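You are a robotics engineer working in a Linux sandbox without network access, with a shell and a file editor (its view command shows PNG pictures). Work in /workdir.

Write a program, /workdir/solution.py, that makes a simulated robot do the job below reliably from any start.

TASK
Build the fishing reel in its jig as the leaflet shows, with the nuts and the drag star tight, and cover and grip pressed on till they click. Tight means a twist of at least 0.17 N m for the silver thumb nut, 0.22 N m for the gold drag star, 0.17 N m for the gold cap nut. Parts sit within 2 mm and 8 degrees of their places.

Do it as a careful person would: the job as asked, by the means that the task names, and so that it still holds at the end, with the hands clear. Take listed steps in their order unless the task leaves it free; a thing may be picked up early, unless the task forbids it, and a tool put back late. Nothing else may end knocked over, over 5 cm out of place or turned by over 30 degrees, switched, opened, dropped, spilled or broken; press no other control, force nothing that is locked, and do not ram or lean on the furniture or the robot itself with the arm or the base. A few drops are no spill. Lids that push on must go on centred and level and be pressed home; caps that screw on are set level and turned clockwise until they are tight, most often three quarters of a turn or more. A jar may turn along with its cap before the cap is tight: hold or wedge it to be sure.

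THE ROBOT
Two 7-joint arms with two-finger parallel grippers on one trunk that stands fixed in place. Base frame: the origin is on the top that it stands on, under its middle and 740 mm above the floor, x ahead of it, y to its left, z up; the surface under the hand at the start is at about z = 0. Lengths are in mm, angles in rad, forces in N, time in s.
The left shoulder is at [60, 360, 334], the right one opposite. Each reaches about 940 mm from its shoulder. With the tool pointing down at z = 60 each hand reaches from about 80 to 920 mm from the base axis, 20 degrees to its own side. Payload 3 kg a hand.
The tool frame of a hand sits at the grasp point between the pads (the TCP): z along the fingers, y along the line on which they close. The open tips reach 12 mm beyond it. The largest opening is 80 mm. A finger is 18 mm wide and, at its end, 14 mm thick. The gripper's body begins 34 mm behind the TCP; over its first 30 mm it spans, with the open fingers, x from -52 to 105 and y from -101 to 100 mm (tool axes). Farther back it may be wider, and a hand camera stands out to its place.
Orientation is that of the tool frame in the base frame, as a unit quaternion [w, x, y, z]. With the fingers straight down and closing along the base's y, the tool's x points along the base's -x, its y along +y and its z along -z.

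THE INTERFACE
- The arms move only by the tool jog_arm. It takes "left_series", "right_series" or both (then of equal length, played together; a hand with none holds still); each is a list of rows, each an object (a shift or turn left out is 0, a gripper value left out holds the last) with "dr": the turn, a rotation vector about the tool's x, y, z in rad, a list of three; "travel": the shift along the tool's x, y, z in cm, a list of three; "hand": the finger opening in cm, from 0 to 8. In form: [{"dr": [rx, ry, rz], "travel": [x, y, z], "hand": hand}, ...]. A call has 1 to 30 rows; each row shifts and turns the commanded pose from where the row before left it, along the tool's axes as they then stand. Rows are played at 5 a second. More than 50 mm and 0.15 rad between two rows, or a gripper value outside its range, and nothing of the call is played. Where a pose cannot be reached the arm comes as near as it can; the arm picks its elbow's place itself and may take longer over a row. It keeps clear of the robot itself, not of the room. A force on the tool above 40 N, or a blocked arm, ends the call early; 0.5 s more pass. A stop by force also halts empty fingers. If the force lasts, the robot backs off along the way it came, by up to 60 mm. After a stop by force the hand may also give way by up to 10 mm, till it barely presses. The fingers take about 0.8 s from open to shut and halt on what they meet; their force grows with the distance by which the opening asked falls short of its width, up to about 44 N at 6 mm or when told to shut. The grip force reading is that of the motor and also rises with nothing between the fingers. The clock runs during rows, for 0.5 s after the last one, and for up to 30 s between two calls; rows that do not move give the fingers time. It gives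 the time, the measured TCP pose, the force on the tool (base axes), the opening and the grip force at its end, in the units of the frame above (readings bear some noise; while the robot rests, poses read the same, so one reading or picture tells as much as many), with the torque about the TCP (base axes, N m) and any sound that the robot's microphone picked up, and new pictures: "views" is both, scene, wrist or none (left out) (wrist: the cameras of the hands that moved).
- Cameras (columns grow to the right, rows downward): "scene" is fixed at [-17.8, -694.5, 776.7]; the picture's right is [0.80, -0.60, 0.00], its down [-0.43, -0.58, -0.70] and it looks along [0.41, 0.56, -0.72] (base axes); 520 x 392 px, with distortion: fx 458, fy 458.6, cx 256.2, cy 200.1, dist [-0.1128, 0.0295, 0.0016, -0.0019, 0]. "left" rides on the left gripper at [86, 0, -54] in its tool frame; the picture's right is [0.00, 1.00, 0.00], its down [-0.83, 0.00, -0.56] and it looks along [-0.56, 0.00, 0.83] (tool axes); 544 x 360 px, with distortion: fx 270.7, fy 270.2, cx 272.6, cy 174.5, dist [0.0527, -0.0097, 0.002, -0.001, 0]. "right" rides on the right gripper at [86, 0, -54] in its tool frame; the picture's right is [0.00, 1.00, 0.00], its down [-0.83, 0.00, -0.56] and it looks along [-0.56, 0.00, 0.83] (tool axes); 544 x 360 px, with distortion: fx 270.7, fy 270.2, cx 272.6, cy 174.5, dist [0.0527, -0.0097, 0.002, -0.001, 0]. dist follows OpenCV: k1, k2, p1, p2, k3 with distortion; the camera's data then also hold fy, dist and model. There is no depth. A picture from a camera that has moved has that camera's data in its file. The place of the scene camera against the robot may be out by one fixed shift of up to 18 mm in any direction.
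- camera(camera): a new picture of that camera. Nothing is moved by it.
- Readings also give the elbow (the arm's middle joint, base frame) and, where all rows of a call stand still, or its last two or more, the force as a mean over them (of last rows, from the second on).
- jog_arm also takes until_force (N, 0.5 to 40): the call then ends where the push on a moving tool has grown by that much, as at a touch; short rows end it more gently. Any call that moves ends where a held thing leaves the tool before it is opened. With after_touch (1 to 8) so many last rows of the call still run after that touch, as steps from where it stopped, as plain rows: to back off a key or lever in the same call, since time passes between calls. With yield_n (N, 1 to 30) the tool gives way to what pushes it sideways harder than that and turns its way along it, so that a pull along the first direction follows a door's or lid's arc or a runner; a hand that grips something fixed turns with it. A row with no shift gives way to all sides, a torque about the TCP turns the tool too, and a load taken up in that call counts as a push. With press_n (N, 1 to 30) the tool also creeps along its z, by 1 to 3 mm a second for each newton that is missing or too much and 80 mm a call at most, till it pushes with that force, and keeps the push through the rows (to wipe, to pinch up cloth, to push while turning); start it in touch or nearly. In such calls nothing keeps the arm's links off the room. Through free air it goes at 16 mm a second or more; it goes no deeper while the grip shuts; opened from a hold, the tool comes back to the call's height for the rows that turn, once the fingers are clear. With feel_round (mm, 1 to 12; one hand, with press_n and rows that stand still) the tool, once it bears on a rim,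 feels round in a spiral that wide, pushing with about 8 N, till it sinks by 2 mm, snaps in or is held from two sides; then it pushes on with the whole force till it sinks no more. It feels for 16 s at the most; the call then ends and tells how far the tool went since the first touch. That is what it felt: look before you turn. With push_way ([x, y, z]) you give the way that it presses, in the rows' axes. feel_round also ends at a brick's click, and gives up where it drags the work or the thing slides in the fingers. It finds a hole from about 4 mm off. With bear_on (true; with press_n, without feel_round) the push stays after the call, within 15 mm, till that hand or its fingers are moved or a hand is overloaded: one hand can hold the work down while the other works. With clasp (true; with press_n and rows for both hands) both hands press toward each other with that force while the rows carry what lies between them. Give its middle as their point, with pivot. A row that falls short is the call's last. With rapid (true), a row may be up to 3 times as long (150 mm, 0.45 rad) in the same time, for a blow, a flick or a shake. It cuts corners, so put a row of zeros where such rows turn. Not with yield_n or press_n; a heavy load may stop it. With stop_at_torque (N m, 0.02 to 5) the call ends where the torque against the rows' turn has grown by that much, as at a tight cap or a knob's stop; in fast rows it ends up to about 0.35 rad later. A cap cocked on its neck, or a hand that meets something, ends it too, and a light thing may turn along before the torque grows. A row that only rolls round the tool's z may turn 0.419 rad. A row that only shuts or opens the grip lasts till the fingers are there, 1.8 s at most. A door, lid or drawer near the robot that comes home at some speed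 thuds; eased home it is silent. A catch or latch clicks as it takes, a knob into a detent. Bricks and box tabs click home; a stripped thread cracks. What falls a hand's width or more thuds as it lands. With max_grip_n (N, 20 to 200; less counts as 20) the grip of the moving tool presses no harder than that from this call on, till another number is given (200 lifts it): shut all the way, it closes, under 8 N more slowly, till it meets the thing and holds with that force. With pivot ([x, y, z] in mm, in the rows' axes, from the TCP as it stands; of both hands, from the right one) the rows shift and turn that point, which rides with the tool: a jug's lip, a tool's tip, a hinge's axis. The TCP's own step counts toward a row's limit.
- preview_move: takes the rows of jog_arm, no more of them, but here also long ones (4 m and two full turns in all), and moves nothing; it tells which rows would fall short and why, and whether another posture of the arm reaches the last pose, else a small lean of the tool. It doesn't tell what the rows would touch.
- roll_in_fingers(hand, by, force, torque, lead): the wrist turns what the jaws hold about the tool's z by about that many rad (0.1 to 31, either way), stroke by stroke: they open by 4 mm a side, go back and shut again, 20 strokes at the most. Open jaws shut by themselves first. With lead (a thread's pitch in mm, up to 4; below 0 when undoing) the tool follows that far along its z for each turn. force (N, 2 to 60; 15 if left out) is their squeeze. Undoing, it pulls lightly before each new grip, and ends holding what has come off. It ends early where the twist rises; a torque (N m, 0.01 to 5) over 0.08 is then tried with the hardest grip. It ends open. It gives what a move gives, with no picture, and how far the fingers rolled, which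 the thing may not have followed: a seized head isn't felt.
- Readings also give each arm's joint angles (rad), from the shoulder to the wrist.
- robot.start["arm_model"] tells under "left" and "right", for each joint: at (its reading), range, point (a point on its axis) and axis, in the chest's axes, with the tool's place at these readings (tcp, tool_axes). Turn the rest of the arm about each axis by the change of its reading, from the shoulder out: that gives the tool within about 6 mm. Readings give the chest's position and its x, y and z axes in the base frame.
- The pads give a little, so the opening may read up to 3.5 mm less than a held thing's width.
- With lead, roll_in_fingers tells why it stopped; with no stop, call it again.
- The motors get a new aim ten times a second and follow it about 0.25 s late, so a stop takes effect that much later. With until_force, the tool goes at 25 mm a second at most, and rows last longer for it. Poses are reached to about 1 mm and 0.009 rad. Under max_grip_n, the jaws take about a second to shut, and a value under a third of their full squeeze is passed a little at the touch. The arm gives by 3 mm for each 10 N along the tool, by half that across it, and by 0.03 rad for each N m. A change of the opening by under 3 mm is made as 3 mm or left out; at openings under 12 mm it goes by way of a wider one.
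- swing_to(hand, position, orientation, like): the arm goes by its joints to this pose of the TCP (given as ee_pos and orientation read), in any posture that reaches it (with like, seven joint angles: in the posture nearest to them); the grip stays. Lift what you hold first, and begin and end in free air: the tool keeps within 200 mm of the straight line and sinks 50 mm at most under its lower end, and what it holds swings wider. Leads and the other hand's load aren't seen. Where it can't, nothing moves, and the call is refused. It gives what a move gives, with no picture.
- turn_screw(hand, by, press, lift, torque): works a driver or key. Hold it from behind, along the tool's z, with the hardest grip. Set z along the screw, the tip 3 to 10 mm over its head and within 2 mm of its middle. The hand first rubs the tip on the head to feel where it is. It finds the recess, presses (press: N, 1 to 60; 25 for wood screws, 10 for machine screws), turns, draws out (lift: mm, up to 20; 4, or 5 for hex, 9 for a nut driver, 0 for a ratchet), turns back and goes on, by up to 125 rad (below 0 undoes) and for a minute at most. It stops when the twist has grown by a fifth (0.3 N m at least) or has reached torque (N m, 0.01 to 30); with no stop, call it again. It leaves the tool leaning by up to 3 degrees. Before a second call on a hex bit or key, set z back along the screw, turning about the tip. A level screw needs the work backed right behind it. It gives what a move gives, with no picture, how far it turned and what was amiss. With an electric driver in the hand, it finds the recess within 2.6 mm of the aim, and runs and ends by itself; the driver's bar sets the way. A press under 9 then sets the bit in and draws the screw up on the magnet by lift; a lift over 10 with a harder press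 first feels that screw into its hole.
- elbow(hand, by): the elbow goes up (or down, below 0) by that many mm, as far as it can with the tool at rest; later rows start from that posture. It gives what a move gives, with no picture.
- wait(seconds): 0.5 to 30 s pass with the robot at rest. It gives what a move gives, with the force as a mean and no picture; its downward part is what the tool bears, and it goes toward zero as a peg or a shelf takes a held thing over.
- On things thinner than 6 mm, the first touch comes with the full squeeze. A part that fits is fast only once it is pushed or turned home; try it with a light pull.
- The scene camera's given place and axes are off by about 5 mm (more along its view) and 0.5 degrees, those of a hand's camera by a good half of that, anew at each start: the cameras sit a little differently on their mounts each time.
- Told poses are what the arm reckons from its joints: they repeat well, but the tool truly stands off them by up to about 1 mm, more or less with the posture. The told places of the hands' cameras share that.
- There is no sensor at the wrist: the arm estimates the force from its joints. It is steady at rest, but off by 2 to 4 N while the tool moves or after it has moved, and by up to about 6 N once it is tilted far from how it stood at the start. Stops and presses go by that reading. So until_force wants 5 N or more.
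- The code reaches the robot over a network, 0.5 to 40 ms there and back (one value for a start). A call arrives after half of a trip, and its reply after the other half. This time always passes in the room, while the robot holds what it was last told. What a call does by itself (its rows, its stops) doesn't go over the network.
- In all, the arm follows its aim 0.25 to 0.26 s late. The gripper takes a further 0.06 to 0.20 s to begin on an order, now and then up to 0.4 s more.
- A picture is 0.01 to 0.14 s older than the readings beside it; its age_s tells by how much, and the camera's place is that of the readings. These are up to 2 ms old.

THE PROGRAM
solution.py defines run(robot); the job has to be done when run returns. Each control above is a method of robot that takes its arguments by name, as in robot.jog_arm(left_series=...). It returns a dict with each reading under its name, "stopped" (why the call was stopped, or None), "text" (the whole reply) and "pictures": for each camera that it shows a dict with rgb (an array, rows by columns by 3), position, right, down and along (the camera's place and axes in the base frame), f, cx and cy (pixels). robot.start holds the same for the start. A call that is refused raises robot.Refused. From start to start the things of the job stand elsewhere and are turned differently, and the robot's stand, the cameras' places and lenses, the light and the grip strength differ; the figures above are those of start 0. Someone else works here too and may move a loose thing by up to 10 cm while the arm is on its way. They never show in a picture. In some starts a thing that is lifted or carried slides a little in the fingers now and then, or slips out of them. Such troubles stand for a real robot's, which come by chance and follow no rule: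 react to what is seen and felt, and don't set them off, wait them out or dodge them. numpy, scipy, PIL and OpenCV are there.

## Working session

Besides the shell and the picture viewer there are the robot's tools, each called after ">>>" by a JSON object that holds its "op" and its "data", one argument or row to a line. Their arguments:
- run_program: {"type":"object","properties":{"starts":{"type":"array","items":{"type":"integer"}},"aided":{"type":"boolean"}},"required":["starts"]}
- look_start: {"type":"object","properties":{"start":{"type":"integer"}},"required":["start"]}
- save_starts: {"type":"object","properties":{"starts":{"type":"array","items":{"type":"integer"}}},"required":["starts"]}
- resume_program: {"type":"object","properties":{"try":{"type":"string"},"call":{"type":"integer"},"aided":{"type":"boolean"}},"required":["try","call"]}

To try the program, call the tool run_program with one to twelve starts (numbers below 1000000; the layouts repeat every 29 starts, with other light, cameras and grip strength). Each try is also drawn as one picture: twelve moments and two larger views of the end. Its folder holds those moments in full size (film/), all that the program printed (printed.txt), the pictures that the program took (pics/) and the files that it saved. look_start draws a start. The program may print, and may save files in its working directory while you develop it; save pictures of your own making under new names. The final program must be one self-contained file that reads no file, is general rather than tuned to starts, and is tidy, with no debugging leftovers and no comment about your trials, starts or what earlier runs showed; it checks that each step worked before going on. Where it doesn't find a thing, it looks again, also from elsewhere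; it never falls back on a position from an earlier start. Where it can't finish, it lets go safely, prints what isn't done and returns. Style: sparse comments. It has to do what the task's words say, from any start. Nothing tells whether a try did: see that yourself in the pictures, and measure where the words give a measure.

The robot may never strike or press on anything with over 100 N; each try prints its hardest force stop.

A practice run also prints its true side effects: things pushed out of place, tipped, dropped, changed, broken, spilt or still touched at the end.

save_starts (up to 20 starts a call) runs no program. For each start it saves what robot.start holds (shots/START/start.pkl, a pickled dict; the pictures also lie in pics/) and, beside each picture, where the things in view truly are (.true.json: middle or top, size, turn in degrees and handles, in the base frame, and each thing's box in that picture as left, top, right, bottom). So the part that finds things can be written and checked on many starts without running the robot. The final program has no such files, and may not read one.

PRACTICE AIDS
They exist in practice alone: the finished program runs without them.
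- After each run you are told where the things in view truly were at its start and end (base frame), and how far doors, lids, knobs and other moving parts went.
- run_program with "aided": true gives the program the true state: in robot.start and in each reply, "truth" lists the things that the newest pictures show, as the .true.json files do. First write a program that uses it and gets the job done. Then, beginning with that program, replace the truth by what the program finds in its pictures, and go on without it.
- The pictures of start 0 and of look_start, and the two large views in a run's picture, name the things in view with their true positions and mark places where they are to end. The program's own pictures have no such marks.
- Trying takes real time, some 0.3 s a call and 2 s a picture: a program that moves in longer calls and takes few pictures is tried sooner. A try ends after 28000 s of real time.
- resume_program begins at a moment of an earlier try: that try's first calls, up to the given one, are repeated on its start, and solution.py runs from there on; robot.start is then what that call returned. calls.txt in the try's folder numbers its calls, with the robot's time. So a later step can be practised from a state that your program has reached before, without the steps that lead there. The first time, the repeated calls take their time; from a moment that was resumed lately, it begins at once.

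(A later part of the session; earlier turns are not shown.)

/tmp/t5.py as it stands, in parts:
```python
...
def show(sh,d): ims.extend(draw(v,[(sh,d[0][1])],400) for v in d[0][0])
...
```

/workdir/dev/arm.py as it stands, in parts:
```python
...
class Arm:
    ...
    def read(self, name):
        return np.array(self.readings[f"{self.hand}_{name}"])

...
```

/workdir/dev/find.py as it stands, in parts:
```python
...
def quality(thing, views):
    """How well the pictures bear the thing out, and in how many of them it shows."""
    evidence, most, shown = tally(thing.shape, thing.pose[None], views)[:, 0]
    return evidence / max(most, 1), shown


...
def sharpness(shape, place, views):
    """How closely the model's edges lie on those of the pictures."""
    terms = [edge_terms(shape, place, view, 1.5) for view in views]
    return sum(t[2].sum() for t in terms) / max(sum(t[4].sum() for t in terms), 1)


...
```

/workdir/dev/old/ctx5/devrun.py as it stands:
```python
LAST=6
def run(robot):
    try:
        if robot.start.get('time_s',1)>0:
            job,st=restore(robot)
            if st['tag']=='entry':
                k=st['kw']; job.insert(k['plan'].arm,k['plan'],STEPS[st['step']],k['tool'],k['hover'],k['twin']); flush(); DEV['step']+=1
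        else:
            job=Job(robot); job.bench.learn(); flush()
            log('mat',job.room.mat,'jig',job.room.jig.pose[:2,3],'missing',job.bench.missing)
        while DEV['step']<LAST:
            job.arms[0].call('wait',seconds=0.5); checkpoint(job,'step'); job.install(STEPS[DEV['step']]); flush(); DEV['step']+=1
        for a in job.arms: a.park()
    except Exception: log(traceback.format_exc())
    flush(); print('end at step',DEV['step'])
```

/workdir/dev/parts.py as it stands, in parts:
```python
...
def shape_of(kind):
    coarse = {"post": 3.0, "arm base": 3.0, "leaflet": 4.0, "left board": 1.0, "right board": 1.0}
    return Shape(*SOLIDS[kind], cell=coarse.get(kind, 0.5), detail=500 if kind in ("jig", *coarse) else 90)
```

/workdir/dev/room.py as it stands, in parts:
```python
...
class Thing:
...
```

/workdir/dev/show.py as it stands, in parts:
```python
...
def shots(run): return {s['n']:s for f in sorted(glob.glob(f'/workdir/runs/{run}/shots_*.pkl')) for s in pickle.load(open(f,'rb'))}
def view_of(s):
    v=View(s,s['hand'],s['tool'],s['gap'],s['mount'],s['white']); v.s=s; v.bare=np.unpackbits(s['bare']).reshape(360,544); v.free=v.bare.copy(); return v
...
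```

```bash
cd /workdir/dev; cat plan.py devlib.py devrun.py show.py
```

```text
Plan = namedtuple("Plan", "cost arm width gap pick pick_joints goal place_joints drop hold")
RISES = np.array([0, 3, 6, 10, 14, 18, 23, 28, 34, 41, 50, 62, 76, 92, 110.0])
HOVER, STROKE = 45.0, deg(72)


@cache
def holds_of(kind, site, lean):
    """The site's frames, and the ways to set the leaning pads on it: cost, tool pose, and the frames that allow it."""
    frames = pose([*site.at, 0]) @ spin(deg(site.azimuths))
    offsets = lattice(np.arange(-9, 10, 3), [0], np.arange(site.low - 10, site.high + 13, 1.5)).reshape(-1, 3)
    tools = pose(offsets, turn(Y * deg(lean)) @ DOWN)
    line = into_tools(tools, np.arange(site.low + 0.25, site.high, 0.5)[:, None] * Z)
    touch = (np.abs(line[..., 0]) < 7.5) & (np.abs(line[..., 2] - 2) < 9.6)
    share = np.minimum(touch.sum(1) / 2 / min(site.high - site.low, 15), 1)
    middle = (line * touch[..., None]).sum(1) / np.maximum(touch.sum(1), 1)[:, None]
    costs = site.cost + 3 * (1 - share) + 0.08 * np.abs(middle[:, 0]) + 0.04 * np.abs(middle[:, 2] - 2)
    holds = []
    for i in sorted(np.flatnonzero(share > 0.4), key=lambda i: costs[i]):
        fits = hand_distance(into_tools(frames @ tools[i], shape_of(kind).shell), site.width + 4).min(1) > 1.4
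        holds += [(costs[i], tools[i], fits)] * bool(fits.any())
    return frames, holds


def downs_of(part):
    """Ways for a part to rest: as usual, else on its side."""
    return usual_down(part.kind), *[d for d in part.shape.rests if abs(d @ usual_down(part.kind)) < 0.5][:1]


def squeeze_cost(room, over):
    return np.where((room > 0.8) & (over > 0.3), 0.5 * np.maximum(0, 4 - room) ** 1.5 + np.maximum(0, 2 - over), np.inf)


class Planner:
    """Finds an arm and a hold with which a part can be both picked up and set down."""

    def __init__(self, arms, room):
        self.arms, self.room = arms, room

    def reach(self, arm, tools, rise, roll=0.0):
        """Postures for the tool poses from which the arm can rise and roll on, and their costs."""
        flat = tools.reshape(-1, 4, 4)
        q, cost = np.zeros((len(flat), 7)), np.full(len(flat), np.inf)
        stretch = np.linalg.norm(flat[:, :3, 3] - arm.chain.point[0], axis=1)
        ok = (flat[:, 2, 2] < -0.4) & (stretch < 900)
        if ok.any():
            q[ok], cost[ok] = arm.postures(flat[ok])
        cost += np.maximum(0, stretch - 600) / 200
        for goals in (shifted(flat, Z * rise), flat @ spin(roll))[:1 + bool(roll)]:
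            ok = np.isfinite(cost)
            if ok.any():
                there, slack = arm.chain.solve(goals[ok], q[ok], rounds=16)
                fine = (slack > 0.05) & (arm.link_room(there, arm.other.home) > 2)
                cost[ok] += np.where(fine, 4 * np.maximum(0, 0.25 - slack), np.inf)
        return q.reshape(*tools.shape[:-2], 7), cost.reshape(tools.shape[:-2])

    def swept(self, tools, gap, points, rises):
        """The cost of each tool pose at each rise, for a hand that comes straight down to it."""
        room, over = self.room.hand_room(shifted(tools[:, None], rises[:, None] * Z).reshape(-1, 4, 4), gap, points, 6.0)
        room = np.minimum.accumulate(room.reshape(len(tools), -1)[:, ::-1], 1)[:, ::-1]
        return squeeze_cost(room, over.reshape(room.shape))

    def pick_costs(self, tools, width, part, others):
        gaps = np.minimum(width + np.array([14, 7]), 80)
        costs = [self.swept(tools, gap, np.vstack([others, part.points]), np.array([0, 12, 27, HOVER]))[:, 0] for gap in gaps]
        shut = self.swept(tools, width, others, np.zeros(1))[:, 0]
        return np.min(costs, 0) + shut / 2, gaps[np.argmin(costs, 0)]

    def place_costs(self, tools, width, others, drop, roll, limit=np.inf):
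        gap, costs = min(width + 6, 80), np.full((len(tools), len(RISES)), np.inf)
        ok = self.swept(tools, gap, others, RISES[RISES <= drop][-1:])[:, 0] < limit
        if ok.any():
            costs[ok] = self.swept(tools[ok], gap, others, RISES) + np.where(RISES <= drop, 0.06 * RISES, np.inf)
            for angle in np.linspace(0, roll, 4)[1:] if roll else ():
                costs[ok, 0] = np.maximum(costs[ok, 0], self.swept(tools[ok] @ spin(angle), gap, others, RISES[:1])[:, 0])
        return costs.min(1), RISES[costs.argmin(1)]

    def plan(self, part, goals, lean=0, drop=0, rise=HOVER, roll=0.0, limit=np.inf):
        """The best way to bring the part to one of the goals, or None."""
        starts, best = part.pose @ twins(part.kind), None
        others = self.room.points([part])
        ends = [others[cKDTree(places[:, :3, 3]).query(others)[0] < 260] for places in (starts, goals)]
        leans = [0] if roll else (-8, *range(-180, 180, 15))
        for price, site, slant in sorted((site.cost + abs(slant - lean) / 20, site, slant) for site in SITES[part.kind] for slant in leans):
            frames = pose([*site.at, 0]) @ spin(deg(site.azimuths))
            sides = [places[:, None] @ frames for places in (starts, goals)]
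            rough = [side @ pose(Z * site.high, turn(Y * deg(slant)) @ DOWN) for side in sides]
            if price >= limit or not ((rough[0][..., 2, 2] < -0.4).any(0) & (rough[1][..., 2, 2] < -0.4).any(0)).any():
                continue
            joints, picks = map(np.array, zip(*(self.reach(arm, rough[0], HOVER) for arm in self.arms)))
            if np.isinf(picks).all():
                continue
            later, places = map(np.array, zip(*(self.reach(arm, rough[1], rise, roll) for arm in self.arms)))
            for cost, hold, fits in holds_of(part.kind, site, slant)[1]:
                cost += price - site.cost
                if roll and hold[0, 3]:
                    continue
                up, down = picks + np.where(fits, 0, np.inf), places.copy()
                gap, fall = np.zeros(up.shape[1:]), np.zeros(down.shape[1:])
                least = (cost + down + up.min(1, keepdims=True)).min(0)
                use = least < limit
                down[:, ~use] = np.inf
                if use.any():
                    extra, fall[use] = self.place_costs(sides[1][use] @ hold, site.width, ends[1], drop, roll, limit - least[use])
                    down[:, use] += extra
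                use = (cost + up + down.min(1, keepdims=True) < limit).any(0)
                if not use.any():
                    continue
                extra, gap[use] = self.pick_costs(sides[0][use] @ hold, site.width, part, ends[0])
                up[:, use] += extra
                up[:, ~use] = np.inf
                totals = cost + up.min(1) + down.min(1)
                a, f = np.unravel_index(totals.argmin(), totals.shape)
                if totals[a, f] < limit:
                    s, g = up[a, :, f].argmin(), down[a, :, f].argmin()
                    best = Plan(totals[a, f], self.arms[a], site.width, gap[s, f], sides[0][s, f] @ hold, joints[a][s, f],
                                goals[g], later[a][g, f], fall[g, f], frames[f] @ hold)
                    limit = best.cost - 0.15
        return best

    def spots(self, part, count=3):
        """Level free places in good reach of both arms."""
        cells = lattice(np.arange(150, 520, 15), self.room.jig.pose[1, 3] + np.arange(-360, 361, 15), [0]).reshape(-1, 3)
        size = np.linalg.norm(part.shape.high[:2] - part.shape.middle[:2]) + 6
        cells[:, 2] = self.room.floor(cells, size)
        points = self.room.points([part])
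        free = cKDTree(points[points[:, 2] < 110, :2]).query(cells[:, :2])[0] - size
        reach = np.array([np.linalg.norm((cells - arm.chain.point[0])[:, :2], axis=1) for arm in self.arms])
        worth = np.minimum(free, 60) - 0.3 * np.maximum(0, 350 - reach.min(0)) - 0.05 * np.maximum(0, reach.max(0) - 550)
        worth[(cells[:, 2] != self.room.floor(cells, -size)) | (cells[:, 2] > 10) | (free < 10)] = -np.inf
        spots = []
        while len(spots) < count and np.isfinite(worth).any():
            spots.append(cells[worth.argmax()])
            worth[np.linalg.norm(cells - spots[-1], axis=1) < 90] = -np.inf
        return np.array(spots)

    def rest_goals(self, part, down):
        rots = spin(deg(np.arange(0, 360, 30))) @ pose(rot=align(down, -Z))
        lift = Z * (part.shape.corners @ down).max() - rots[:, :3, :3] @ part.shape.middle * [1, 1, 0]
        goals = shifted(rots, self.spots(part)[:, None] + lift).reshape(-1, 4, 4)
        return goals if abs(down[2]) > 0.9 or part.kind in SPINS else (goals[:, None] @ twins(part.kind, 2)).reshape(-1, 4, 4)

    def put_down(self, arm):
        """A free place for what the arm holds, and the posture for it."""
        part, others = arm.load, self.room.points()
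        for down in (*downs_of(part), max(part.shape.rests, key=lambda d: -(arm.tool @ arm.load_pose)[2, :3] @ d)):
            goals = self.rest_goals(part, down)
            tools = goals @ inv(arm.load_pose)
            q, cost = self.reach(arm, tools, HOVER)
            ok = np.isfinite(cost)
            if ok.any():
                cost[ok] += self.place_costs(tools[ok], arm.gap, others, 3, 0)[0] + 0.1 * np.linalg.norm(q[ok] - arm.joints, axis=1)
            if np.isfinite(cost).any():
                return goals[cost.argmin()], q[cost.argmin()]
        raise Trouble(f"there is no place to put the {part.kind} down")
import pickle, time, traceback, glob, os, sys
np.set_printoptions(suppress=True, precision=2, legacy='1.25', linewidth=200)
NAMES={'brass spool bush':'bush','green braid spool':'spool','reel foot':'foot','frame pillar':'pillar','reel head plate':'head plate','steel pinion':'pinion','brass main gear':'gear','black drag washer':'black washer','steel drag washer':'steel washer','flanged drag sleeve':'sleeve','crank arm':'crank','silver thumb nut':'nut','black gear cover':'cover','gold drag star':'star','gold cap nut':'cap','black crank grip':'grip','reel tail plate':'tail plate'}
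DEV=dict(n=0,step=0,shots=[],t0=time.time(),calls=0,time=0)
def _fmt(a):
    if isinstance(a,(float,np.floating)): return f'{a:.2f}'
    if isinstance(a,(list,tuple)): return '('+' '.join(map(_fmt,a))+')'
    if isinstance(a,np.ndarray): return _fmt(a.tolist())
    return str(a)
def log(*a): open('log.txt','a').write(f"[{DEV['calls']}] "+' '.join(map(_fmt,a))+'\n')
def truth(kind,jig): return [(t['centre']-jig[:3,3],t['size']) for t in DEV['last'].get('truth') or [] if NAMES.get(t['name'])==kind and np.linalg.norm((t['centre']-jig[:3,3])[:2])<70]
def heard(reply): return {k:v for k,v in reply.items() if not k.startswith(('left','right','chest','stopped','time_s','text','pictures','truth'))} or ''
def yaws(kind,arm): return [(t['centre'],t['yaw'],t['tilt']) for t in DEV.get('truth') or [] if NAMES.get(t['name'])==kind and np.linalg.norm((t['centre']-arm.tool[:3,3]))<60]
_call=Arm.call
def _c(self,name,**kw):
    try: r=_call(self,name,**kw)
    except Trouble as e:
        open('trace.txt','a').write(f"  refused {self.hand} {name} {_fmt(kw.get('position',''))} like {_fmt(kw.get('like',''))} from {_fmt(self.joints)} {e}\n"); raise
    DEV['calls']+=1; DEV['last']=r; DEV['truth']=r.get('truth') or DEV.get('truth')
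    if name!='camera':
        o={k:(len(v) if k.endswith('series') else _fmt(v)) for k,v in kw.items() if k not in('hand','orientation')}
        open('trace.txt','a').write(f"{DEV['calls']} {r.get('time_s')} {self.hand} {name} {o} -> {_fmt(self.tool[:3,3])} q {_fmt(self.joints)} F {_fmt(self.read('contact_force'))} gap {self.gap} {heard(r)} {(r['stopped'] or '')[:110]}\n")
    if r.get('stopped') and ('limit' in r['stopped'] or 'block' in r['stopped']): log('!! FORCE',DEV['calls'],self.hand,name,r['stopped'][:120])
    return r
Arm.call=_c
_look=Arm.look
def _rec(self):
    v=_look(self); p=dict(DEV['last']['pictures'][self.hand]); v.raw=p['rgb']; v.n=DEV['n']; DEV['n']+=1
    DEV['shots'].append(dict(p,n=v.n,hand=self.hand,tool=v.tool,gap=v.gap,mount=self.mount.copy(),white=self.white,bare=np.packbits(v.bare),truth=DEV['last'].get('truth'),notes=[],load=self.load and (self.load.kind,self.load_pose))); v.rec=DEV['shots'][-1]
    return v
Arm.look=_rec
def note(view,tag,things): view.rec['notes'].append((tag,[(t.kind,t.pose.copy()) for t in things]))
def flush():
    if DEV['shots']: pickle.dump(DEV['shots'],open(f"shots_{DEV['step']:02d}_{DEV['shots'][0]['n']:03d}.pkl",'wb')); DEV['shots']=[]
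def off_truth(thing,tool=None):
    k={'frame':'head plate'}.get(thing.kind,thing.kind); T=[t for t in DEV.get('truth') or [] if NAMES.get(t['name'])==k]
    if not T: return '-'
    t=min(T,key=lambda t:np.linalg.norm(t['centre']-thing.middle)); d=t['centre']-thing.middle
    return '<'+' '.join(f'{x:.1f}' for x in (d if tool is None else d@tool[:3,:3]))+f" y{t['yaw']} t{t['tilt']}>"
def peek(arm,kind,do):
    if not do or not DEV.get('truth'): return ''
    arm.call('camera',camera=arm.hand); return yaws(kind,arm)
def checkpoint(bench):
    import resource
    bench.arms[0].call('wait',seconds=0.5)
    rd=bench.arms[0].readings; room=bench.room; T=lambda ts:[(t.kind,t.pose) for t in ts]
    st=dict(step=DEV['step'],calls=DEV['calls'],n=DEV['n'],rd={k:v for k,v in rd.items() if k!='pictures'},jig=room.jig.pose,leaflet=room.leaflet.pose,boards=T(room.boards),parts=T(room.parts),built=T(room.built),mat=room.mat,missing=bench.missing,
            arms=[(a.mount,a.white,a.aim) for a in bench.arms],tag='step')
    pickle.dump(st,open(f"state_{DEV['calls']:04d}.pkl",'wb')); log('== STEP',DEV['step'],STEPS[min(DEV['step'],18)].kind,'t',rd['time_s'],'real',time.time()-DEV['t0'],'cpu',time.process_time(),'MB',resource.getrusage(0).ru_maxrss//1000)
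def bench_of(robot,st,start={}):
    class R:
        Refused=getattr(robot,'Refused',Exception)
        def __getattr__(s,k): return getattr(robot,k)
    R.start=dict({**st['rd'],**start},pictures={h:dict(rgb=np.full((360,544,3),99,np.uint8)) for h in('left','right')})
    bench=make_bench(R()); room=bench.room; U=lambda ts:[Thing(k,p) for k,p,*_ in ts]
    room.jig,room.leaflet,room.boards,room.parts,room.built,room.mat=Thing('jig',st['jig']),Thing('leaflet',st['leaflet']),U(st['boards']),U(st['parts']),U(st['built']),st['mat']; bench.missing=st['missing']
    if not any(t.kind=='tail plate' for t in room.built): room.built=[Thing('tail plate',st['jig'])]+[Thing('frame',t.pose) if t.kind=='head plate' else t for t in room.built]
    for a,(m,w,aim,*_) in zip(bench.arms,st['arms']): a.mount,a.white,a.aim=m,w,aim
    return bench
def restore(robot):
    here=os.path.basename(os.getcwd()); pat='*start'+here.split('start')[1] if 'start' in here else '*'
    S=[pickle.load(open(f,'rb')) for f in sorted(glob.glob(f'/workdir/runs/{pat}/state_*.pkl'),key=os.path.getmtime)[::-1][:1500]]
    st=min(S,key=lambda s:abs(s['rd']['time_s']-robot.start['time_s'])/50+sum(np.abs(np.array(s['rd'][k])-robot.start[k]).sum() for k in ('left_joint angles','right_joint angles') if k in robot.start))
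    DEV.update(step=st['step'],calls=st['calls'],n=st['n']); log('resumed',st['step'],st['calls'],st['rd']['time_s'],robot.start.get('time_s'),os.getcwd())
    return bench_of(robot,st,{k:v for k,v in robot.start.items() if k!='pictures'})
LAST=19
def run(robot):
    bench=None
    try:
        if robot.start.get('time_s',1)>0: bench=restore(robot)
        else:
            bench=make_bench(robot); bench.learn(); flush()
            log('mat',bench.room.mat,'jig',bench.room.jig.pose[:2,3],'missing',bench.missing,os.getcwd())
        while DEV['step']<LAST:
            checkpoint(bench); Fitting(STEPS[DEV['step']],bench).complete(); flush(); DEV['step']+=1
        checkpoint(bench)
    except Exception: log(traceback.format_exc())
    flush(); print('end at step',DEV['step'])
    for a in bench.arms: retire(a)
    log('END',DEV['step'],time.time()-DEV['t0'])
# usage: show.py run n1 n2 ... [crop]  -> /tmp/m.png ; without numbers lists the shots
exec(open('/workdir/dev/load.py').read())
np.set_printoptions(suppress=True,legacy='1.25',precision=1,linewidth=200)
def shots(run): return {s['n']:s for f in sorted(glob.glob(f'/workdir/runs/{run}/shots_*.pkl')) for s in pickle.load(open(f,'rb'))}
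def view_of(s):
    v=View(s,s['hand'],s['tool'],s['gap'],s['mount'],s['white']); v.s=s; v.bare=np.unpackbits(s['bare']).reshape(360,544); v.free=v.bare.copy(); return v
if __name__=='__main__' and sys.argv[0].endswith('show.py'):
    S=shots(sys.argv[1]); a=sys.argv[2:]; crop='crop' in a; raw='raw' in a; ns=[int(x) for x in a if x.isdigit()]
    if not ns:
        for n,s in S.items():
            if s['notes'] or 'all' in a: print(n,s['hand'],s['tool'][:3,3],[(t,[k for k,_ in th]) for t,th in s['notes']])
    ims=[]
    for n in ns:
        s=S[n]; v=view_of(s); T=[Thing(k,p) for _,th in s['notes'] for k,p in th]
        if crop and T:
            c=v.project(T[0].middle); r=int(np.clip(1.3*T[0].shape.radius*270/np.linalg.norm(T[0].middle-v.eye),35,130)); sc=max(2,round(240/r))
            im=draw(v,[] if raw else T,sc=sc); x,y=np.clip(c,r,v.size-r).astype(int); im=cv2.resize(im[(y-r)*sc:(y+r)*sc,(x-r)*sc:(x+r)*sc],(480,480),interpolation=cv2.INTER_AREA)
        else: im=draw(v,[] if raw else T)
        im=np.ascontiguousarray(im); cv2.putText(im,f"{n} {' '.join(t for t,_ in s['notes'])}",(4,16),0,0.5,(255,255,0),1); ims.append(im)
    if ims:
        h=max(i.shape[0] for i in ims); w=max(i.shape[1] for i in ims); ims=[np.pad(i,((0,h-i.shape[0]),(0,w-i.shape[1]),(0,0))) for i in ims]; c=min(3,len(ims)) if len(ims)!=4 else 2
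        ims+=[0*ims[0]]*(-len(ims)%c); cv2.imwrite('/tmp/m.png',np.vstack([np.hstack(ims[i:i+c]) for i in range(0,len(ims),c)])[...,::-1])
def state(run,call=None):
    f=sorted(glob.glob(f'/workdir/runs/{run}/state_*.pkl')); st=pickle.load(open(f[-1] if call is None else f'/workdir/runs/{run}/state_{call:04d}.pkl','rb'))
    rd=dict(st['rd'],pictures={h:dict(rgb=np.full((360,544,3),99,np.uint8)) for h in('left','right')}); room=Room(); arms=[Arm(None,rd,h,room) for h in('left','right')]; arms[0].other,arms[1].other=arms[::-1]
    U=lambda ts:[Thing(k,p) for k,p,*_ in ts]
    room.jig,room.leaflet,room.boards,room.parts,room.built,room.mat=Thing('jig',st['jig']),Thing('leaflet',st['leaflet']),U(st['boards']),U(st['parts']),U(st['built']),st['mat']
    return room,arms,st
```

```bash
cd /workdir/runs; grep -v "held\|lower\|stroke" 027_start0/log.txt | cut -c1-260 | head -150
```

```text
[41]   survey for None (spool head plate foot crank cover star bush gear cap pillar pillar nut nut pinion steel washer sleeve black washer black washer grip)
[96]   found spool (347.08 353.17 56.26) 0.00 2545.51 <-0.1 -0.2 -0.3 y180.0 t0>
[96]   found head plate (380.34 200.33 47.05) 0.00 3446.59 <-0.3 0.7 1.0 y68.0 t0>
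[96]   found foot (232.12 446.63 13.56) 90.00 1633.72 <-0.1 0.4 -0.6 y167.0 t90>
[96]   found crank (421.69 -356.38 31.59) 9.77 1241.44 <-0.7 0.4 -0.6 y-129.0 t12>
[96]   found cover (413.40 -251.28 22.47) 0.00 1043.21 <-1.4 -0.7 0.5 y-164.0 t0>
[96]   found star (285.46 -420.03 16.18) 0.00 942.82 -
[96]   found bush (209.70 -128.67 8.09) 0.00 275.68 <0.3 -0.3 -0.1 y-63.0 t0>
[96]   found gear (64.40 -142.40 5.14) 0.00 254.69 <0.6 -0.6 -0.1 y-150.0 t0>
[96]   found cap (232.69 -306.39 11.45) 22.90 289.34 -
[96]   found pillar (266.19 254.59 41.95) 0.00 1115.47 <0.8 0.4 0.0 y-95.0 t0>
[96]   found pillar (261.71 199.61 41.99) 0.00 1076.51 <0.3 0.4 0.0 y-95.0 t0>
[96]   found nut (456.64 397.80 18.31) 6.94 406.75 <-0.6 0.2 -1.3 y108.0 t0>
[96]   found nut (220.34 288.93 8.98) 16.31 265.27 <0.7 0.1 0.0 y52.0 t22>
[96]   found pinion (321.69 -321.10 16.03) 0.00 123.70 <-0.7 -0.9 -0.0 y83.0 t0>
[96]   found steel washer (350.72 -209.17 19.75) 0.00 1380.26 <-0.7 -0.8 0.2 y-90.0 t0>
[96]   found sleeve (503.62 -336.52 8.60) 0.00 465.01 <-1.6 -0.5 0.4 y18.0 t0>
[96]   found black washer (351.13 -279.13 19.18) 0.00 1296.76 <-1.1 -0.9 -0.2 y-90.0 t0>
[96]   found black washer (350.64 -139.08 19.29) 0.00 1212.18 <-0.6 -0.9 -0.3 y-90.0 t0>
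[96]   found grip (345.34 -90.67 16.76) 134.33 259.57 -
[96] mat ((0.00 -599.06) (699.28 597.94)) jig (285.28 0.94) missing () /workdir/runs/027_start0
[97] == STEP 0 bush t 184.60 real 311.45 cpu 63.75 MB 451
[105] plan bush (209.88 -128.52 8.07) 0.00 <0.1 -0.5 -0.1 y-63.0 t0> True 3.65 left drop 0.00 hold (-3.00 0.00 20.70) lean -8.00 cpu 6.15
[111]   pick shift (-0.30 -0.35 -0.13) tilt 0.00 <0.4 -0.1 0.1 y-63.0 t0> q (0.77 2.00) (0.26 0.25 0.42 0.28)
[114]   gap 21.10 22 16.90 (-0.69 0.68 0.45) (2.00 0.20 0.00)
[123]   host tail plate (-0.47 -1.00 0.22) (-0.07 0.07 0.13) (0.34 0.20 0.20 0.18 0.17) yaw -0.06 -
[126]   inserted (0.19 -0.55 3.05) drop 0.00 inside 5.00
[134]   host tail plate (-0.08 0.36 -0.18) (0.10 -0.04 -0.10) (0.29 0.18 0.22 0.16 0.17) yaw -0.16 -
[134]   check (0.11 4.21 6.10 7.46) (0.65 0.40 0.34 0.32) 0 (-0.06 -0.08 0.11) true <0.3 -0.2 -0.1 y-15.0 t0>
[135] == STEP 1 spool t 240.80 real 390.46 cpu 73.17 MB 451
[143] plan spool (346.74 353.73 55.90) 0.00 <0.3 -0.7 0.1 y180.0 t0> True 1.19 right drop 0.00 hold (0.00 0.00 87.50) lean 15.00 cpu 1.17
[148]   pick shift (0.29 0.10 0.23) tilt 0.00 <-0.0 -0.8 -0.1 y180.0 t0> q (0.78 1.98) (0.36 0.34 0.35 0.37)
[151]   gap 6.80 6.20 21.20 (-0.01 -0.41 0.29) (-0.20 -1.90 0.50)
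[159]   host tail plate (0.72 1.35 0.74) (0.04 -0.02 -0.03) (0.33 0.24 0.22 0.23 0.19) yaw -0.19 -
[162]   inserted (0.70 -0.16 3.18) drop 0.00 inside 11.20
[169]   host tail plate (-0.58 -0.65 0.03) (0.02 -0.05 -0.06) (0.33 0.29 0.28 0.27 0.26) yaw -0.25 -
[169]   check (0.55 4.50 6.01 7.71) (0.66 0.39 0.35 0.33) 0 (0.36 0.26 0.55) true <-0.0 -1.0 -0.6 y58.0 t0>
[170] == STEP 2 foot t 294.40 real 464.23 cpu 78.45 MB 451
[179] plan foot (231.78 447.29 13.98) 90.00 <0.2 -0.3 -1.0 y167.0 t90> False 9.96 left drop 0.00 hold (-6.00 0.00 48.00) lean 90.00 cpu 26.53
[191]   pick shift (-0.58 -1.07 -0.42) tilt 90.00 <0.8 0.8 -0.6 y167.0 t90> q (0.79 1.93) (0.27 0.24 0.26 0.33 0.26)
[194]   gap 56.40 57 16.50 (0.33 -0.45 -0.27) (0.40 1.20 -0.80)
[205]   set down (404.00 -41.47 19.45) 0.18
[213] plan foot (420.74 -14.33 13.02) 90.00 <0.3 0.3 -0.0 y-30.0 t90> True 6.84 left drop 34.00 hold (-6.00 22.00 61.00) lean 60.00 cpu 8.53
[220]   review pinion (321.69 -321.10 16.03) -0.05 0.76 (105.45 -586.64 6.01)
[220] TROUBLE the pinion was moved
[229] plan foot (420.97 -14.24 13.10) 90.00 <0.0 0.2 -0.1 y-30.0 t90> True 6.84 left drop 34.00 hold (-6.00 22.00 61.00) lean 60.00 cpu 7.83
[236]   review star (285.46 -420.03 16.18) -0.01 1.00 None
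[236]   review black washer (351.13 -279.13 19.18) -0.08 1.00 (598.76 -590.15 15.29)
[236] TROUBLE the black washer was moved
[245] plan foot (420.77 -14.17 13.09) 90.00 <0.2 0.2 -0.1 y-30.0 t90> True 6.84 left drop 34.00 hold (-6.00 22.00 61.00) lean 60.00 cpu 7.67
[252]   pick shift (0.00 0.02 -0.31) tilt 90.00 <0.2 0.1 0.2 y-30.0 t90> q (0.65 1.85) (0.28 0.39 0.31 0.24 0.25)
[255]   gap 12.60 13 14.40 (0.09 0.53 0.13) (0.90 -0.80 -1.60)
[264]   host tail plate (-0.15 -0.53 -0.12) (-0.01 -0.00 0.03) (0.32 0.25 0.24 0.19 0.18) yaw -0.22 -
[267]   inserted (0.00 -0.49 34.99) drop 34.00 inside 68.40
[276]   host tail plate (0.15 -0.27 -0.93) (0.00 0.02 -0.29) (0.30 0.26 0.23 0.22 0.21) yaw -0.50 -
[276]   check (-0.23 4.26 5.74 17.87) (0.53 0.33 0.33 0.30) 0 (-0.28 -0.69 -0.23) true <0.9 -0.2 0.6 y-91.0 t0>
[277] == STEP 3 pillar t 511.80 real 754.25 cpu 142.95 MB 451
[284] plan pillar (266.84 255.38 42.10) 0.00 <0.2 -0.4 -0.1 y-95.0 t0> True 1.47 right drop 0.00 hold (6.00 0.00 51.00) lean 15.00 cpu 1.94
[290]   pick shift (-0.61 -0.30 0.19) tilt 0.00 <0.8 -0.1 -0.3 y-95.0 t0> q (0.37 2.00) (0.27 0.16 0.31 0.32)
[293]   gap 12.50 13 15.40 (0.28 -0.11 -0.24) (-1.00 -2.50 -0.20)
[300]   host tail plate (0.71 0.74 -0.11) (-0.00 0.01 0.17) (0.34 0.31 0.30 0.29 0.25) yaw -0.33 -
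[304]   inserted (-0.43 0.50 3.39) drop 0.00 inside 81.90
[311]   host tail plate (-0.33 -0.01 0.50) (0.00 -0.04 -0.08) (0.36 0.34 0.29 0.25 0.30) yaw -0.41 -
[311]   check (0.49 4.26 5.99 10.47) (0.69 0.53 0.49 0.46) 0 (0.64 0.67 0.49) true <0.1 -0.8 -0.1 y170.0 t0>
[312] == STEP 4 pillar t 572.40 real 841.19 cpu 148.26 MB 451
[316] plan pillar (261.82 200.94 42.05) 0.00 <0.2 -0.9 -0.0 y-95.0 t0> True 1.15 right drop 10.00 hold (-3.00 0.00 57.00) lean 15.00 cpu 1.40
[321]   pick shift (0.31 -0.28 0.14) tilt 0.00 <-0.1 -0.7 -0.2 y-95.0 t0> q (0.45 2.00) (0.37 0.22 0.38 0.35)
[324]   gap 12.90 13 14.00 (-0.02 -0.52 0.29) (-0.30 -0.50 0.80)
[331]   host tail plate (0.11 0.73 -0.48) (0.00 -0.00 0.00) (0.37 0.34 0.34 0.29 0.29) yaw -0.41 -
[335]   inserted (-0.10 -0.34 10.78) drop 10.00 inside 81.90
[342]   host tail plate (0.36 -0.29 0.16) (0.02 0.00 -0.56) (0.34 0.32 0.30 0.32 0.28) yaw -0.96 -
[342]   check (0.24 4.53 5.97 7.55) (0.62 0.50 0.49 0.48) 0 (-0.05 -0.24 0.24) true <0.3 -0.7 0.2 y-30.0 t0>
[343] == STEP 5 head plate t 621.40 real 911.53 cpu 153.28 MB 451
[347] plan head plate (381.04 201.35 47.27) 0.00 <-1.0 -0.4 0.7 y68.0 t0> True 0.04 left drop 0.00 hold (-25.00 0.00 46.50) lean 15.00 cpu 0.52
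[355]   pick shift (-1.04 -1.04 -0.49) tilt 0.00 <0.0 0.7 1.2 y68.0 t0> q (0.76 1.83) (0.21 0.21 0.18 0.23)
[358]   gap 11.70 12 18.20 (-0.33 -0.10 0.20) (0.00 -0.60 -1.30)
[359]   holes 1.00
[366]   host tail plate (-0.87 0.04 -0.11) (-0.02 0.00 0.46) (0.39 0.37 0.37 0.35 0.34) yaw -0.51 -
[369]   inserted (0.47 0.52 3.18) drop 0.00 inside 17.80
[377]   host tail plate (0.08 -0.86 -0.30) (-0.00 -0.02 -0.01) (0.31 0.30 0.30 0.29 0.29) yaw -0.52 -
[377]   check (-0.67 4.21 5.84 7.73) (0.60 0.45 0.41 0.42) 0 (0.26 0.08 -0.67) true <-0.1 0.6 0.5 y-91.0 t0>
[378] == STEP 6 nut t 670.60 real 978.78 cpu 158.54 MB 451
[386] plan nut (456.15 397.88 17.45) 0.00 <-0.1 0.1 -0.4 y108.0 t0> False 0.16 left drop 0.00 hold (0.00 0.00 15.00) lean 0.00 cpu 0.57
[391]   pick shift (-0.20 0.05 0.07) tilt 0.00 <0.0 0.1 -0.5 y108.0 t0> q (0.75 2.00) (0.35 0.28 0.29 0.40 0.38)
[394]   gap 24.40 25 17.00 (-0.35 -0.36 -0.18) (0.30 1.10 -1.20)
[402]   set down (360.00 135.30 10.00) 0.32
[408] plan nut (360.28 135.07 17.05) 0.00 <-0.3 -0.1 -0.1 y29.0 t0> True 0.78 right drop 0.00 hold (0.00 0.00 16.50) lean 0.00 cpu 0.37
[420]   pick shift (-0.12 0.93 0.11) tilt 0.00 <-0.2 -1.0 -0.2 y29.0 t0> q (0.67 2.00) (0.22 0.27 0.30 0.36)
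[423]   gap 24.10 25 17.40 (0.23 -0.07 0.36) (0.00 0.20 0.70)
[430]   host frame (0.19 0.49 0.28) (0.02 0.01 0.13) (0.30 0.21 0.22 0.20 0.19) yaw -1.11 <-0.0 0.1 -0.5 y-91.0 t0>
[434]   inserted (0.24 -0.08 6.26) drop 0.00 inside 7.80
[434]   screw (0.00 88.00) 5.90 (1.00 0.12 0.08 2.56 -0.04 0.46 -0.95)
[563]    last 23.70 0.11 (((272.00 43.00 109.00) 11.00 0))
[571]   host frame (-0.13 0.24 -0.04) (0.01 -0.04 -2.48) (0.27 0.30 0.22 0.23 0.21) yaw -3.60 <0.1 -0.1 -0.4 y-93.0 t0>
[571]   check (0.26 3.90 5.94 7.63) (0.82 0.37 0.25 0.20) 0 (-0.28 0.62 0.26) true <-0.2 -0.8 0.0 y11.0 t0>
[572] == STEP 7 nut t 909.00 real 1589.79 cpu 166.15 MB 452
[579] plan nut (220.80 289.46 9.51) 19.65 <0.2 -0.5 -0.5 y52.0 t22> False 3.25 right drop 0.00 hold (3.00 0.00 16.50) lean -15.00 cpu 4.99
[586]   pick shift (0.01 -0.50 0.75) tilt 20.00 <0.2 0.0 -1.3 y52.0 t22> q (0.64 2.00) (0.28 0.24 0.19 0.43 0.46)
[589]   gap 23.90 25 16.00 (0.83 -0.22 0.35) (0.00 -0.90 0.40)
[596]   set down (420.00 -29.70 0.00) 0.66
[603] plan nut (419.31 -28.21 7.07) 0.00 <-0.3 -0.8 -0.1 y32.0 t0> True 0.59 left drop 0.00 hold (0.00 0.00 16.50) lean 0.00 cpu 0.39
[613]   pick shift (-0.27 -1.46 0.10) tilt 0.00 <-0.0 0.7 -0.2 y32.0 t0> q (0.79 2.00) (0.21 0.14 0.39 0.32)
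[616]   gap 23.90 25 16.40 (0.10 0.26 0.28) (0.60 -0.10 -1.30)
[623]   host frame (0.14 -0.04 -0.85) (-0.04 0.02 0.15) (0.23 0.17 0.19 0.16 0.15) yaw -3.45 <-0.0 -0.1 0.4 y-93.0 t0>
[627]   inserted (-0.30 0.06 6.58) drop 0.00 inside 7.80
[627]   screw (0.00 72.00) 6.30 (1.01 0.11 0.07 2.57 -0.02 0.46 0.53)
[799]    last 23.70 -0.04 (((268.00 -39.00 109.00) 136.00 0))
[807]   host frame (0.06 -0.13 -0.33) (0.02 -0.01 -0.44) (0.26 0.22 0.22 0.19 0.20) yaw -3.89 <-0.1 0.1 0.7 y-93.0 t0>
[807]   check (0.09 4.35 6.00 7.96) (0.73 0.28 0.22 0.24) 0 (0.24 0.16 0.09) true <0.6 0.1 0.2 y136.0 t0>
[808] == STEP 8 pinion t 1183.60 real 2315.54 cpu 178.20 MB 452
[822]   survey for pinion (pinion)
[876]   found pinion (321.77 -320.81 16.02) 0.00 114.46 <-0.8 -1.2 -0.0 y83.0 t0>
[876] TROUBLE the pinion was not where it had been seen
[883] plan pinion (320.53 -321.33 16.02) 0.00 <0.5 -0.7 -0.0 y83.0 t0> True 2.63 right drop 3.00 hold (0.00 0.00 17.00) lean 30.00 cpu 3.64
[895] TROUBLE the pinion was moved
[905] plan pinion (320.62 -321.51 16.03) 0.00 <0.4 -0.5 -0.0 y83.0 t0> True 2.61 right drop 3.00 hold (0.00 0.00 17.00) lean 30.00 cpu 3.28
[917] TROUBLE the pinion was moved
[927] plan pinion (320.53 -321.41 16.02) 0.00 <0.5 -0.6 -0.0 y83.0 t0> True 2.63 right drop 3.00 hold (0.00 0.00 17.00) lean 30.00 cpu 3.18
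[939] TROUBLE the pinion was moved
[949] plan pinion (320.43 -321.57 16.03) 0.00 <0.6 -0.4 -0.0 y83.0 t0> True 2.61 right drop 3.00 hold (0.00 0.00 17.00) lean 30.00 cpu 3.25
[961] TROUBLE the pinion was moved
[971] plan pinion (320.43 -321.06 16.02) 0.00 <0.6 -0.9 -0.0 y83.0 t0> True 2.62 right drop 3.00 hold (0.00 0.00 17.00) lean 30.00 cpu 3.38
[983] TROUBLE the pinion was moved
[993] plan pinion (320.54 -321.40 16.03) 0.00 <0.5 -0.6 -0.0 y83.0 t0> True 2.60 right drop 3.00 hold (0.00 0.00 17.00) lean 30.00 cpu 3.80
[1005] TROUBLE the pinion was moved
[1015] plan pinion (320.42 -321.29 16.02) 0.00 <0.6 -0.7 -0.0 y83.0 t0> True 2.62 right drop 3.00 hold (0.00 0.00 17.00) lean 30.00 cpu 3.84
[1027] TROUBLE the pinion was moved
[1037] plan pinion (320.61 -321.44 16.04) 0.00 <0.4 -0.6 -0.0 y83.0 t0> True 2.60 right drop 3.00 hold (0.00 0.00 17.00) lean 30.00 cpu 3.67
[1049]   pick shift (0.54 0.08 -0.02) tilt 0.00 <-0.2 -0.6 -0.0 y83.0 t0> q (0.29 2.00) (0.17 0.24 0.26 0.21)
[1052]   gap 12.60 13.60 19.10 (0.02 -0.23 0.15) (-0.80 -0.10 1.30)
[1059]   host frame (0.71 0.60 0.42) (0.03 -0.02 0.41) (0.35 0.32 0.28 0.24 0.25) yaw -3.48 <-0.8 -0.5 0.3 y-93.0 t0>
[1062]   inserted (0.51 -0.18 3.12) drop 3.00 inside 12.80
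[1069]   host frame (-0.28 -0.11 0.12) (0.01 -0.00 -0.04) (0.35 0.32 0.34 0.26 0.26) yaw -3.52 <-0.5 -0.4 0.2 y-93.0 t0>
[1069]   check (0.27 4.43 5.95 7.50) (0.44 0.25 0.21 0.15) 0 (0.11 -0.17 0.27) true <0.4 -0.2 0.0 y49.0 t0>
[1070] == STEP 9 gear t 1553.40 real 2705.08 cpu 225.87 MB 454
[1079] plan gear (64.77 -142.95 5.09) 0.00 <0.2 -0.0 -0.1 y-150.0 t0> True 3.87 left drop 18.00 hold (0.00 0.00 17.00) lean 15.00 cpu 7.66
[1084]   pick shift (-0.60 0.34 0.23) tilt 0.00 <0.8 -0.4 -0.3 y-150.0 t0> q (0.73 2.00) (0.17 0.18 0.15 0.19)
[1087]   gap 33.30 34 17.20 (-0.00 0.20 -0.09) (0.00 -1.20 0.20)
[1096]   host frame (-0.07 -0.24 -1.00) (-0.00 0.03 0.08) (0.29 0.24 0.28 0.22 0.22) yaw -3.45 <-0.4 -0.1 1.2 y-93.0 t0>
[1099]   inserted (-0.27 -0.05 17.21) drop 18.00 inside 46.80
[1106]   host frame (-0.35 -0.48 0.14) (-0.01 -0.00 -0.27) (0.28 0.25 0.25 0.23 0.22) yaw -3.71 <-0.1 0.3 1.1 y-93.0 t0>
[1106]   check (0.32 4.59 6.28 7.54) (0.59 0.35 0.30 0.30) 0 (-0.04 0.28 0.32) true <0.0 -0.7 -0.0 y121.0 t0>
[1107] == STEP 10 black washer t 1617.60 real 2796.03 cpu 237.55 MB 454
[1113] plan black washer (349.40 -140.08 19.17) 0.00 <0.6 0.1 -0.2 y-90.0 t0> True 1.12 right drop 10.00 hold (3.00 0.00 9.50) lean 30.00 cpu 2.23
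[1123]   pick shift (1.05 -0.60 -0.05) tilt 0.00 <-0.5 0.7 -0.1 y-90.0 t0> q (0.74 2.00) (0.15 0.12 0.45 0.47)
[1126]   gap 28.90 30 17.10 (0.16 0.04 0.40) (-1.50 -3.00 -0.20)
[1134]   host frame (0.13 1.03 0.02) (0.00 -0.01 -0.17) (0.34 0.29 0.33 0.28 0.28) yaw -3.88 <-0.2 -0.7 1.0 y-93.0 t0>
[1137]   inserted (0.30 0.36 9.07) drop 10.00 inside 36.80
[1144]   host frame (0.14 0.38 0.37) (-0.00 -0.06 1.88) (0.31 0.29 0.33 0.27 0.27) yaw -2.00 <-0.3 -1.1 0.7 y-93.0 t0>
[1144]   check (0.13 3.87 5.67 12.10) (0.68 0.47 0.36 0.27) 0 (-0.05 0.61 0.13) true <-0.2 -0.5 -0.1 y55.0 t0>
```

```bash
cd /workdir; python3 dev/show.py 027_start0 | grep -n "moved\|gone" | head; python3 - <<'E'
import sys; sys.argv=['x']
exec(open('/workdir/dev/show.py').read())
S=shots('027_start0')
ms=[n for n,s in S.items() if any(t=='moved' for t,_ in s['notes'])]
print(ms)
E
```

```text
109:149 right [ 105.2 -649.9  101.8] [('gone', ['pinion'])]
110:150 right [ 105.6 -626.2   75.1] [('gone', ['pinion'])]
113:180 right [ 321.2 -321.8   72.2] [('moved', ['pinion'])]
116:184 right [ 321.  -321.6   71.9] [('moved', ['pinion'])]
119:188 right [ 320.6 -321.5   72.4] [('moved', ['pinion'])]
122:192 right [ 320.8 -321.5   71.9] [('moved', ['pinion'])]
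125:196 right [ 320.1 -321.3   72.3] [('moved', ['pinion'])]
128:200 right [ 320.5 -321.6   71.8] [('moved', ['pinion'])]
131:204 right [ 320.7 -321.4   72.1] [('moved', ['pinion'])]
172:245 right [ 579.5 -590.1  101.1] [('gone', ['black washer'])]
[180, 184, 188, 192, 196, 200, 204]
```

```bash
cd /workdir; cat dev/load.py; sed -n '151,230p' <(grep -v "held\|lower\|stroke" runs/027_start0/log.txt | cut -c1-200) | head -30
```

```text
# dev: build Views from recorded shots
import pickle,sys,time,glob,os,json
for f in 'geo shape parts steps view hand kin room arm match find scout plan'.split(): exec(open(f'/workdir/dev/{f}.py').read())
sys.path.insert(0,'/workdir/dev'); from mos import mosaic
NAMES={'brass spool bush':'bush','green braid spool':'spool','reel foot':'foot','frame pillar':'pillar','reel head plate':'head plate','steel pinion':'pinion','brass main gear':'gear','black drag washer':'black washer','steel drag washer':'steel washer','flanged drag sleeve':'sleeve','crank arm':'crank','silver thumb nut':'nut','black gear cover':'cover','gold drag star':'star','gold cap nut':'cap','black crank grip':'grip'}
RUNS=['010_start8','010_start14']+[f'011_start{k}' for k in (0,4,5,8,9,11,12,16,17,18)]
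def load(run,tags=None):
    k=int(run.split('start')[1]); S=pickle.load(open(f'/workdir/runs/{run}/shots.pkl','rb')); st=pickle.load(open(f'/workdir/shots/{k}/start.pkl','rb'))
    ch={h:Chain(st['arm_model'][h],np.array(st['chest position']),st['chest axes']) for h in('left','right')}
    M={h:np.eye(4) for h in ch}; V=[]
    for n,s in enumerate(S):
        if tags and s['tag'] not in tags: continue
        h=s['cam']; v=View(s,h,s['tools'][h],s['gaps'][h],M[h],white_of(st['pictures'][h])); v.s=s; v.tag=s['tag']; v.n=n
        for c in finger_clouds(v.gap): v.cover(v.bare,apply(v.tool,c),4)
        for g in ch:
            _,b,r=link_balls(ch[g],ch[g].solve(s['tools'][g],swivel=0.)[0])
            for p,q in list(zip(b[0],r))[:15]: v.cover(v.bare,p+q*OUTLOOKS[::5],4)
        V.append(v)
    return V,M
def draw(v,things,im=None,sc=1,col=(255,0,255)):
    if im is None: im=cv2.resize(v.s['rgb'],None,fx=sc,fy=sc,interpolation=cv2.INTER_CUBIC)
    for t in things:
        i=t.shape.seen_edges(apply(inv(t.pose),v.eye))[0]; P=apply(t.pose,t.shape.point[i]); P=P[apply(inv(v.frame),P)[:,2]>5]
        for x,y in np.round((v.project(P)+.5)*sc-.5).astype(int):
            if 0<=x<im.shape[1] and 0<=y<im.shape[0]: im[y,x]=col
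    return im
def scene(run,tags):
    V,M=load(run,tags); c=pickle.load(open(f'/workdir/runs/{run}/cal.pkl','rb'))
    for h in M: M[h][:]=c['M'][h]
    room=Room(); st=pickle.load(open(f'/workdir/shots/{run.split("start")[1]}/start.pkl','rb')); room.arms=[Arm(None,st,h,room) for h in('left','right')]; room.arms[0].other,room.arms[1].other=room.arms[::-1]; room.jig=Thing('jig',c['jig']); room.leaflet=Thing('leaflet',c['lf']); room.boards=[Thing(k,p) for k,p in zip(('left board','right board'),c['B'])]
    y=c['jig'][1,3]; room.mat=np.array([[0,y-600],[700,y+600]])
    for v in V:
        for a,b in (((700,-900),(700,y+600)),((-200,y+600),(700,y+600)),((-200,y-600),(700,y-600))):
            for p,q in zip(np.linspace(a,b,12)[:-1],np.linspace(a,b,12)[1:]):
                o=np.array([0,-400,0.]) if a[1]==y-600 and b[1]==a[1] else Z*280
                v.cover(v.bare,np.array([[*p,0],[*q,0],[*p,0]+o,[*q,0]+o]),1)
    return V,room
def truth_of(V): return list({(t['name'],tuple(t['centre'])):t for v in V for t in v.s['truth'] or [] if t['name'] in NAMES}.values())
[1145] == STEP 11 steel washer t 1672.40 real 2863.79 cpu 243.32 MB 454
[1151] plan steel washer (350.50 -209.26 19.57) 0.00 <-0.5 -0.7 0.4 y-90.0 t0> True 0.77 right drop 6.00 hold (6.00 0.00 9.50) lean 30.00 cpu 1.22
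[1159]   pick shift (0.53 0.22 0.31) tilt 0.00 <-1.0 -1.0 0.1 y-90.0 t0> q (0.79 2.00) (0.34 0.41 0.44 0.45)
[1162]   gap 29.10 30 17.10 (0.07 -0.21 0.14) (1.10 -0.20 0.20)
[1169]   host frame (0.05 0.03 -0.09) (-0.00 -0.01 -0.49) (0.31 0.31 0.29 0.27 0.26) yaw -2.49 <-0.3 -1.1 0.7 y-93.0 t0>
[1172]   inserted (-0.18 0.54 6.79) drop 6.00 inside 34.30
[1179]   host frame (0.02 -0.05 0.20) (-0.02 -0.03 0.23) (0.34 0.30 0.29 0.27 0.28) yaw -2.26 <-0.3 -1.1 0.5 y-93.0 t0>
[1179]   check (0.35 3.70 5.68 7.31) (0.79 0.59 0.35 0.21) 0 (-0.14 0.24 0.35) true <-0.2 -0.3 -0.0 y-52.0 t0>
[1180] == STEP 12 black washer t 1719.20 real 2925.50 cpu 247.70 MB 454
[1200]   found black washer (696.75 -554.65 18.49) 92.19 71.50 <-346.7 274.7 0.5 y-90.0 t0>
[1200] TROUBLE the black washer was not where it had been seen
[1215]   found black washer (696.73 -532.84 18.42) 86.54 94.86 <-346.7 252.8 0.6 y-90.0 t0>
[1215] TROUBLE the black washer was not where it had been seen
[1224] TROUBLE the black washer cannot be taken hold of
[1234] TROUBLE the black washer cannot be taken hold of
[1244] TROUBLE the black washer cannot be taken hold of
[1254] TROUBLE the black washer cannot be taken hold of
[1263] TROUBLE the black washer cannot be taken hold of
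[1273] TROUBLE the black washer cannot be taken hold of
[1283] TROUBLE the black washer cannot be taken hold of
[1294] TROUBLE the black washer cannot be taken hold of
[1304] TROUBLE the black washer cannot be taken hold of
[1315] TROUBLE the black washer cannot be taken hold of
[1325] TROUBLE the black washer cannot be taken hold of
[1335] TROUBLE the black washer cannot be taken hold of
[1345] TROUBLE the black washer cannot be taken hold of
[1355] TROUBLE the black washer cannot be taken hold of
[1365] TROUBLE the black washer cannot be taken hold of
[1375] TROUBLE the black washer cannot be taken hold of
[1377] Traceback (most recent call last):
```

```bash
cd /workdir; python3 dev/show.py 027_start0 180 179 245 149 204 181 raw; python3 - <<'E'
import sys; sys.argv=['x']
exec(open('/workdir/dev/show.py').read())
S=shots('027_start0')
for n in (177,178,179,180,184,204,207,208):
    s=S[n]; v=view_of(s)
    for t,th in s['notes']:
        for k,p in th: print(n,t,k,quality(Thing(k,p),[v]),sharpness(shape_of(k),p,[v]))
E
```

```text
177 inspect pinion (0.5489448905978003, 1.0) 0.18906832346935196
178 inspect pinion (0.5268359991942511, 1.0) 0.27150023676951535
180 moved pinion (0.03923034842432909, 1.0) 0.21461658993559146
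184 moved pinion (0.08248960312983082, 1.0) 0.1816115600622506
204 moved pinion (0.02035585067885773, 1.0) 0.16858004438357432
207 pick pinion (0.42022126291097656, 1.0) 0.2630804856383029
208 pick pinion (0.15848326669936944, 1.0) 0.21113904824042656
```

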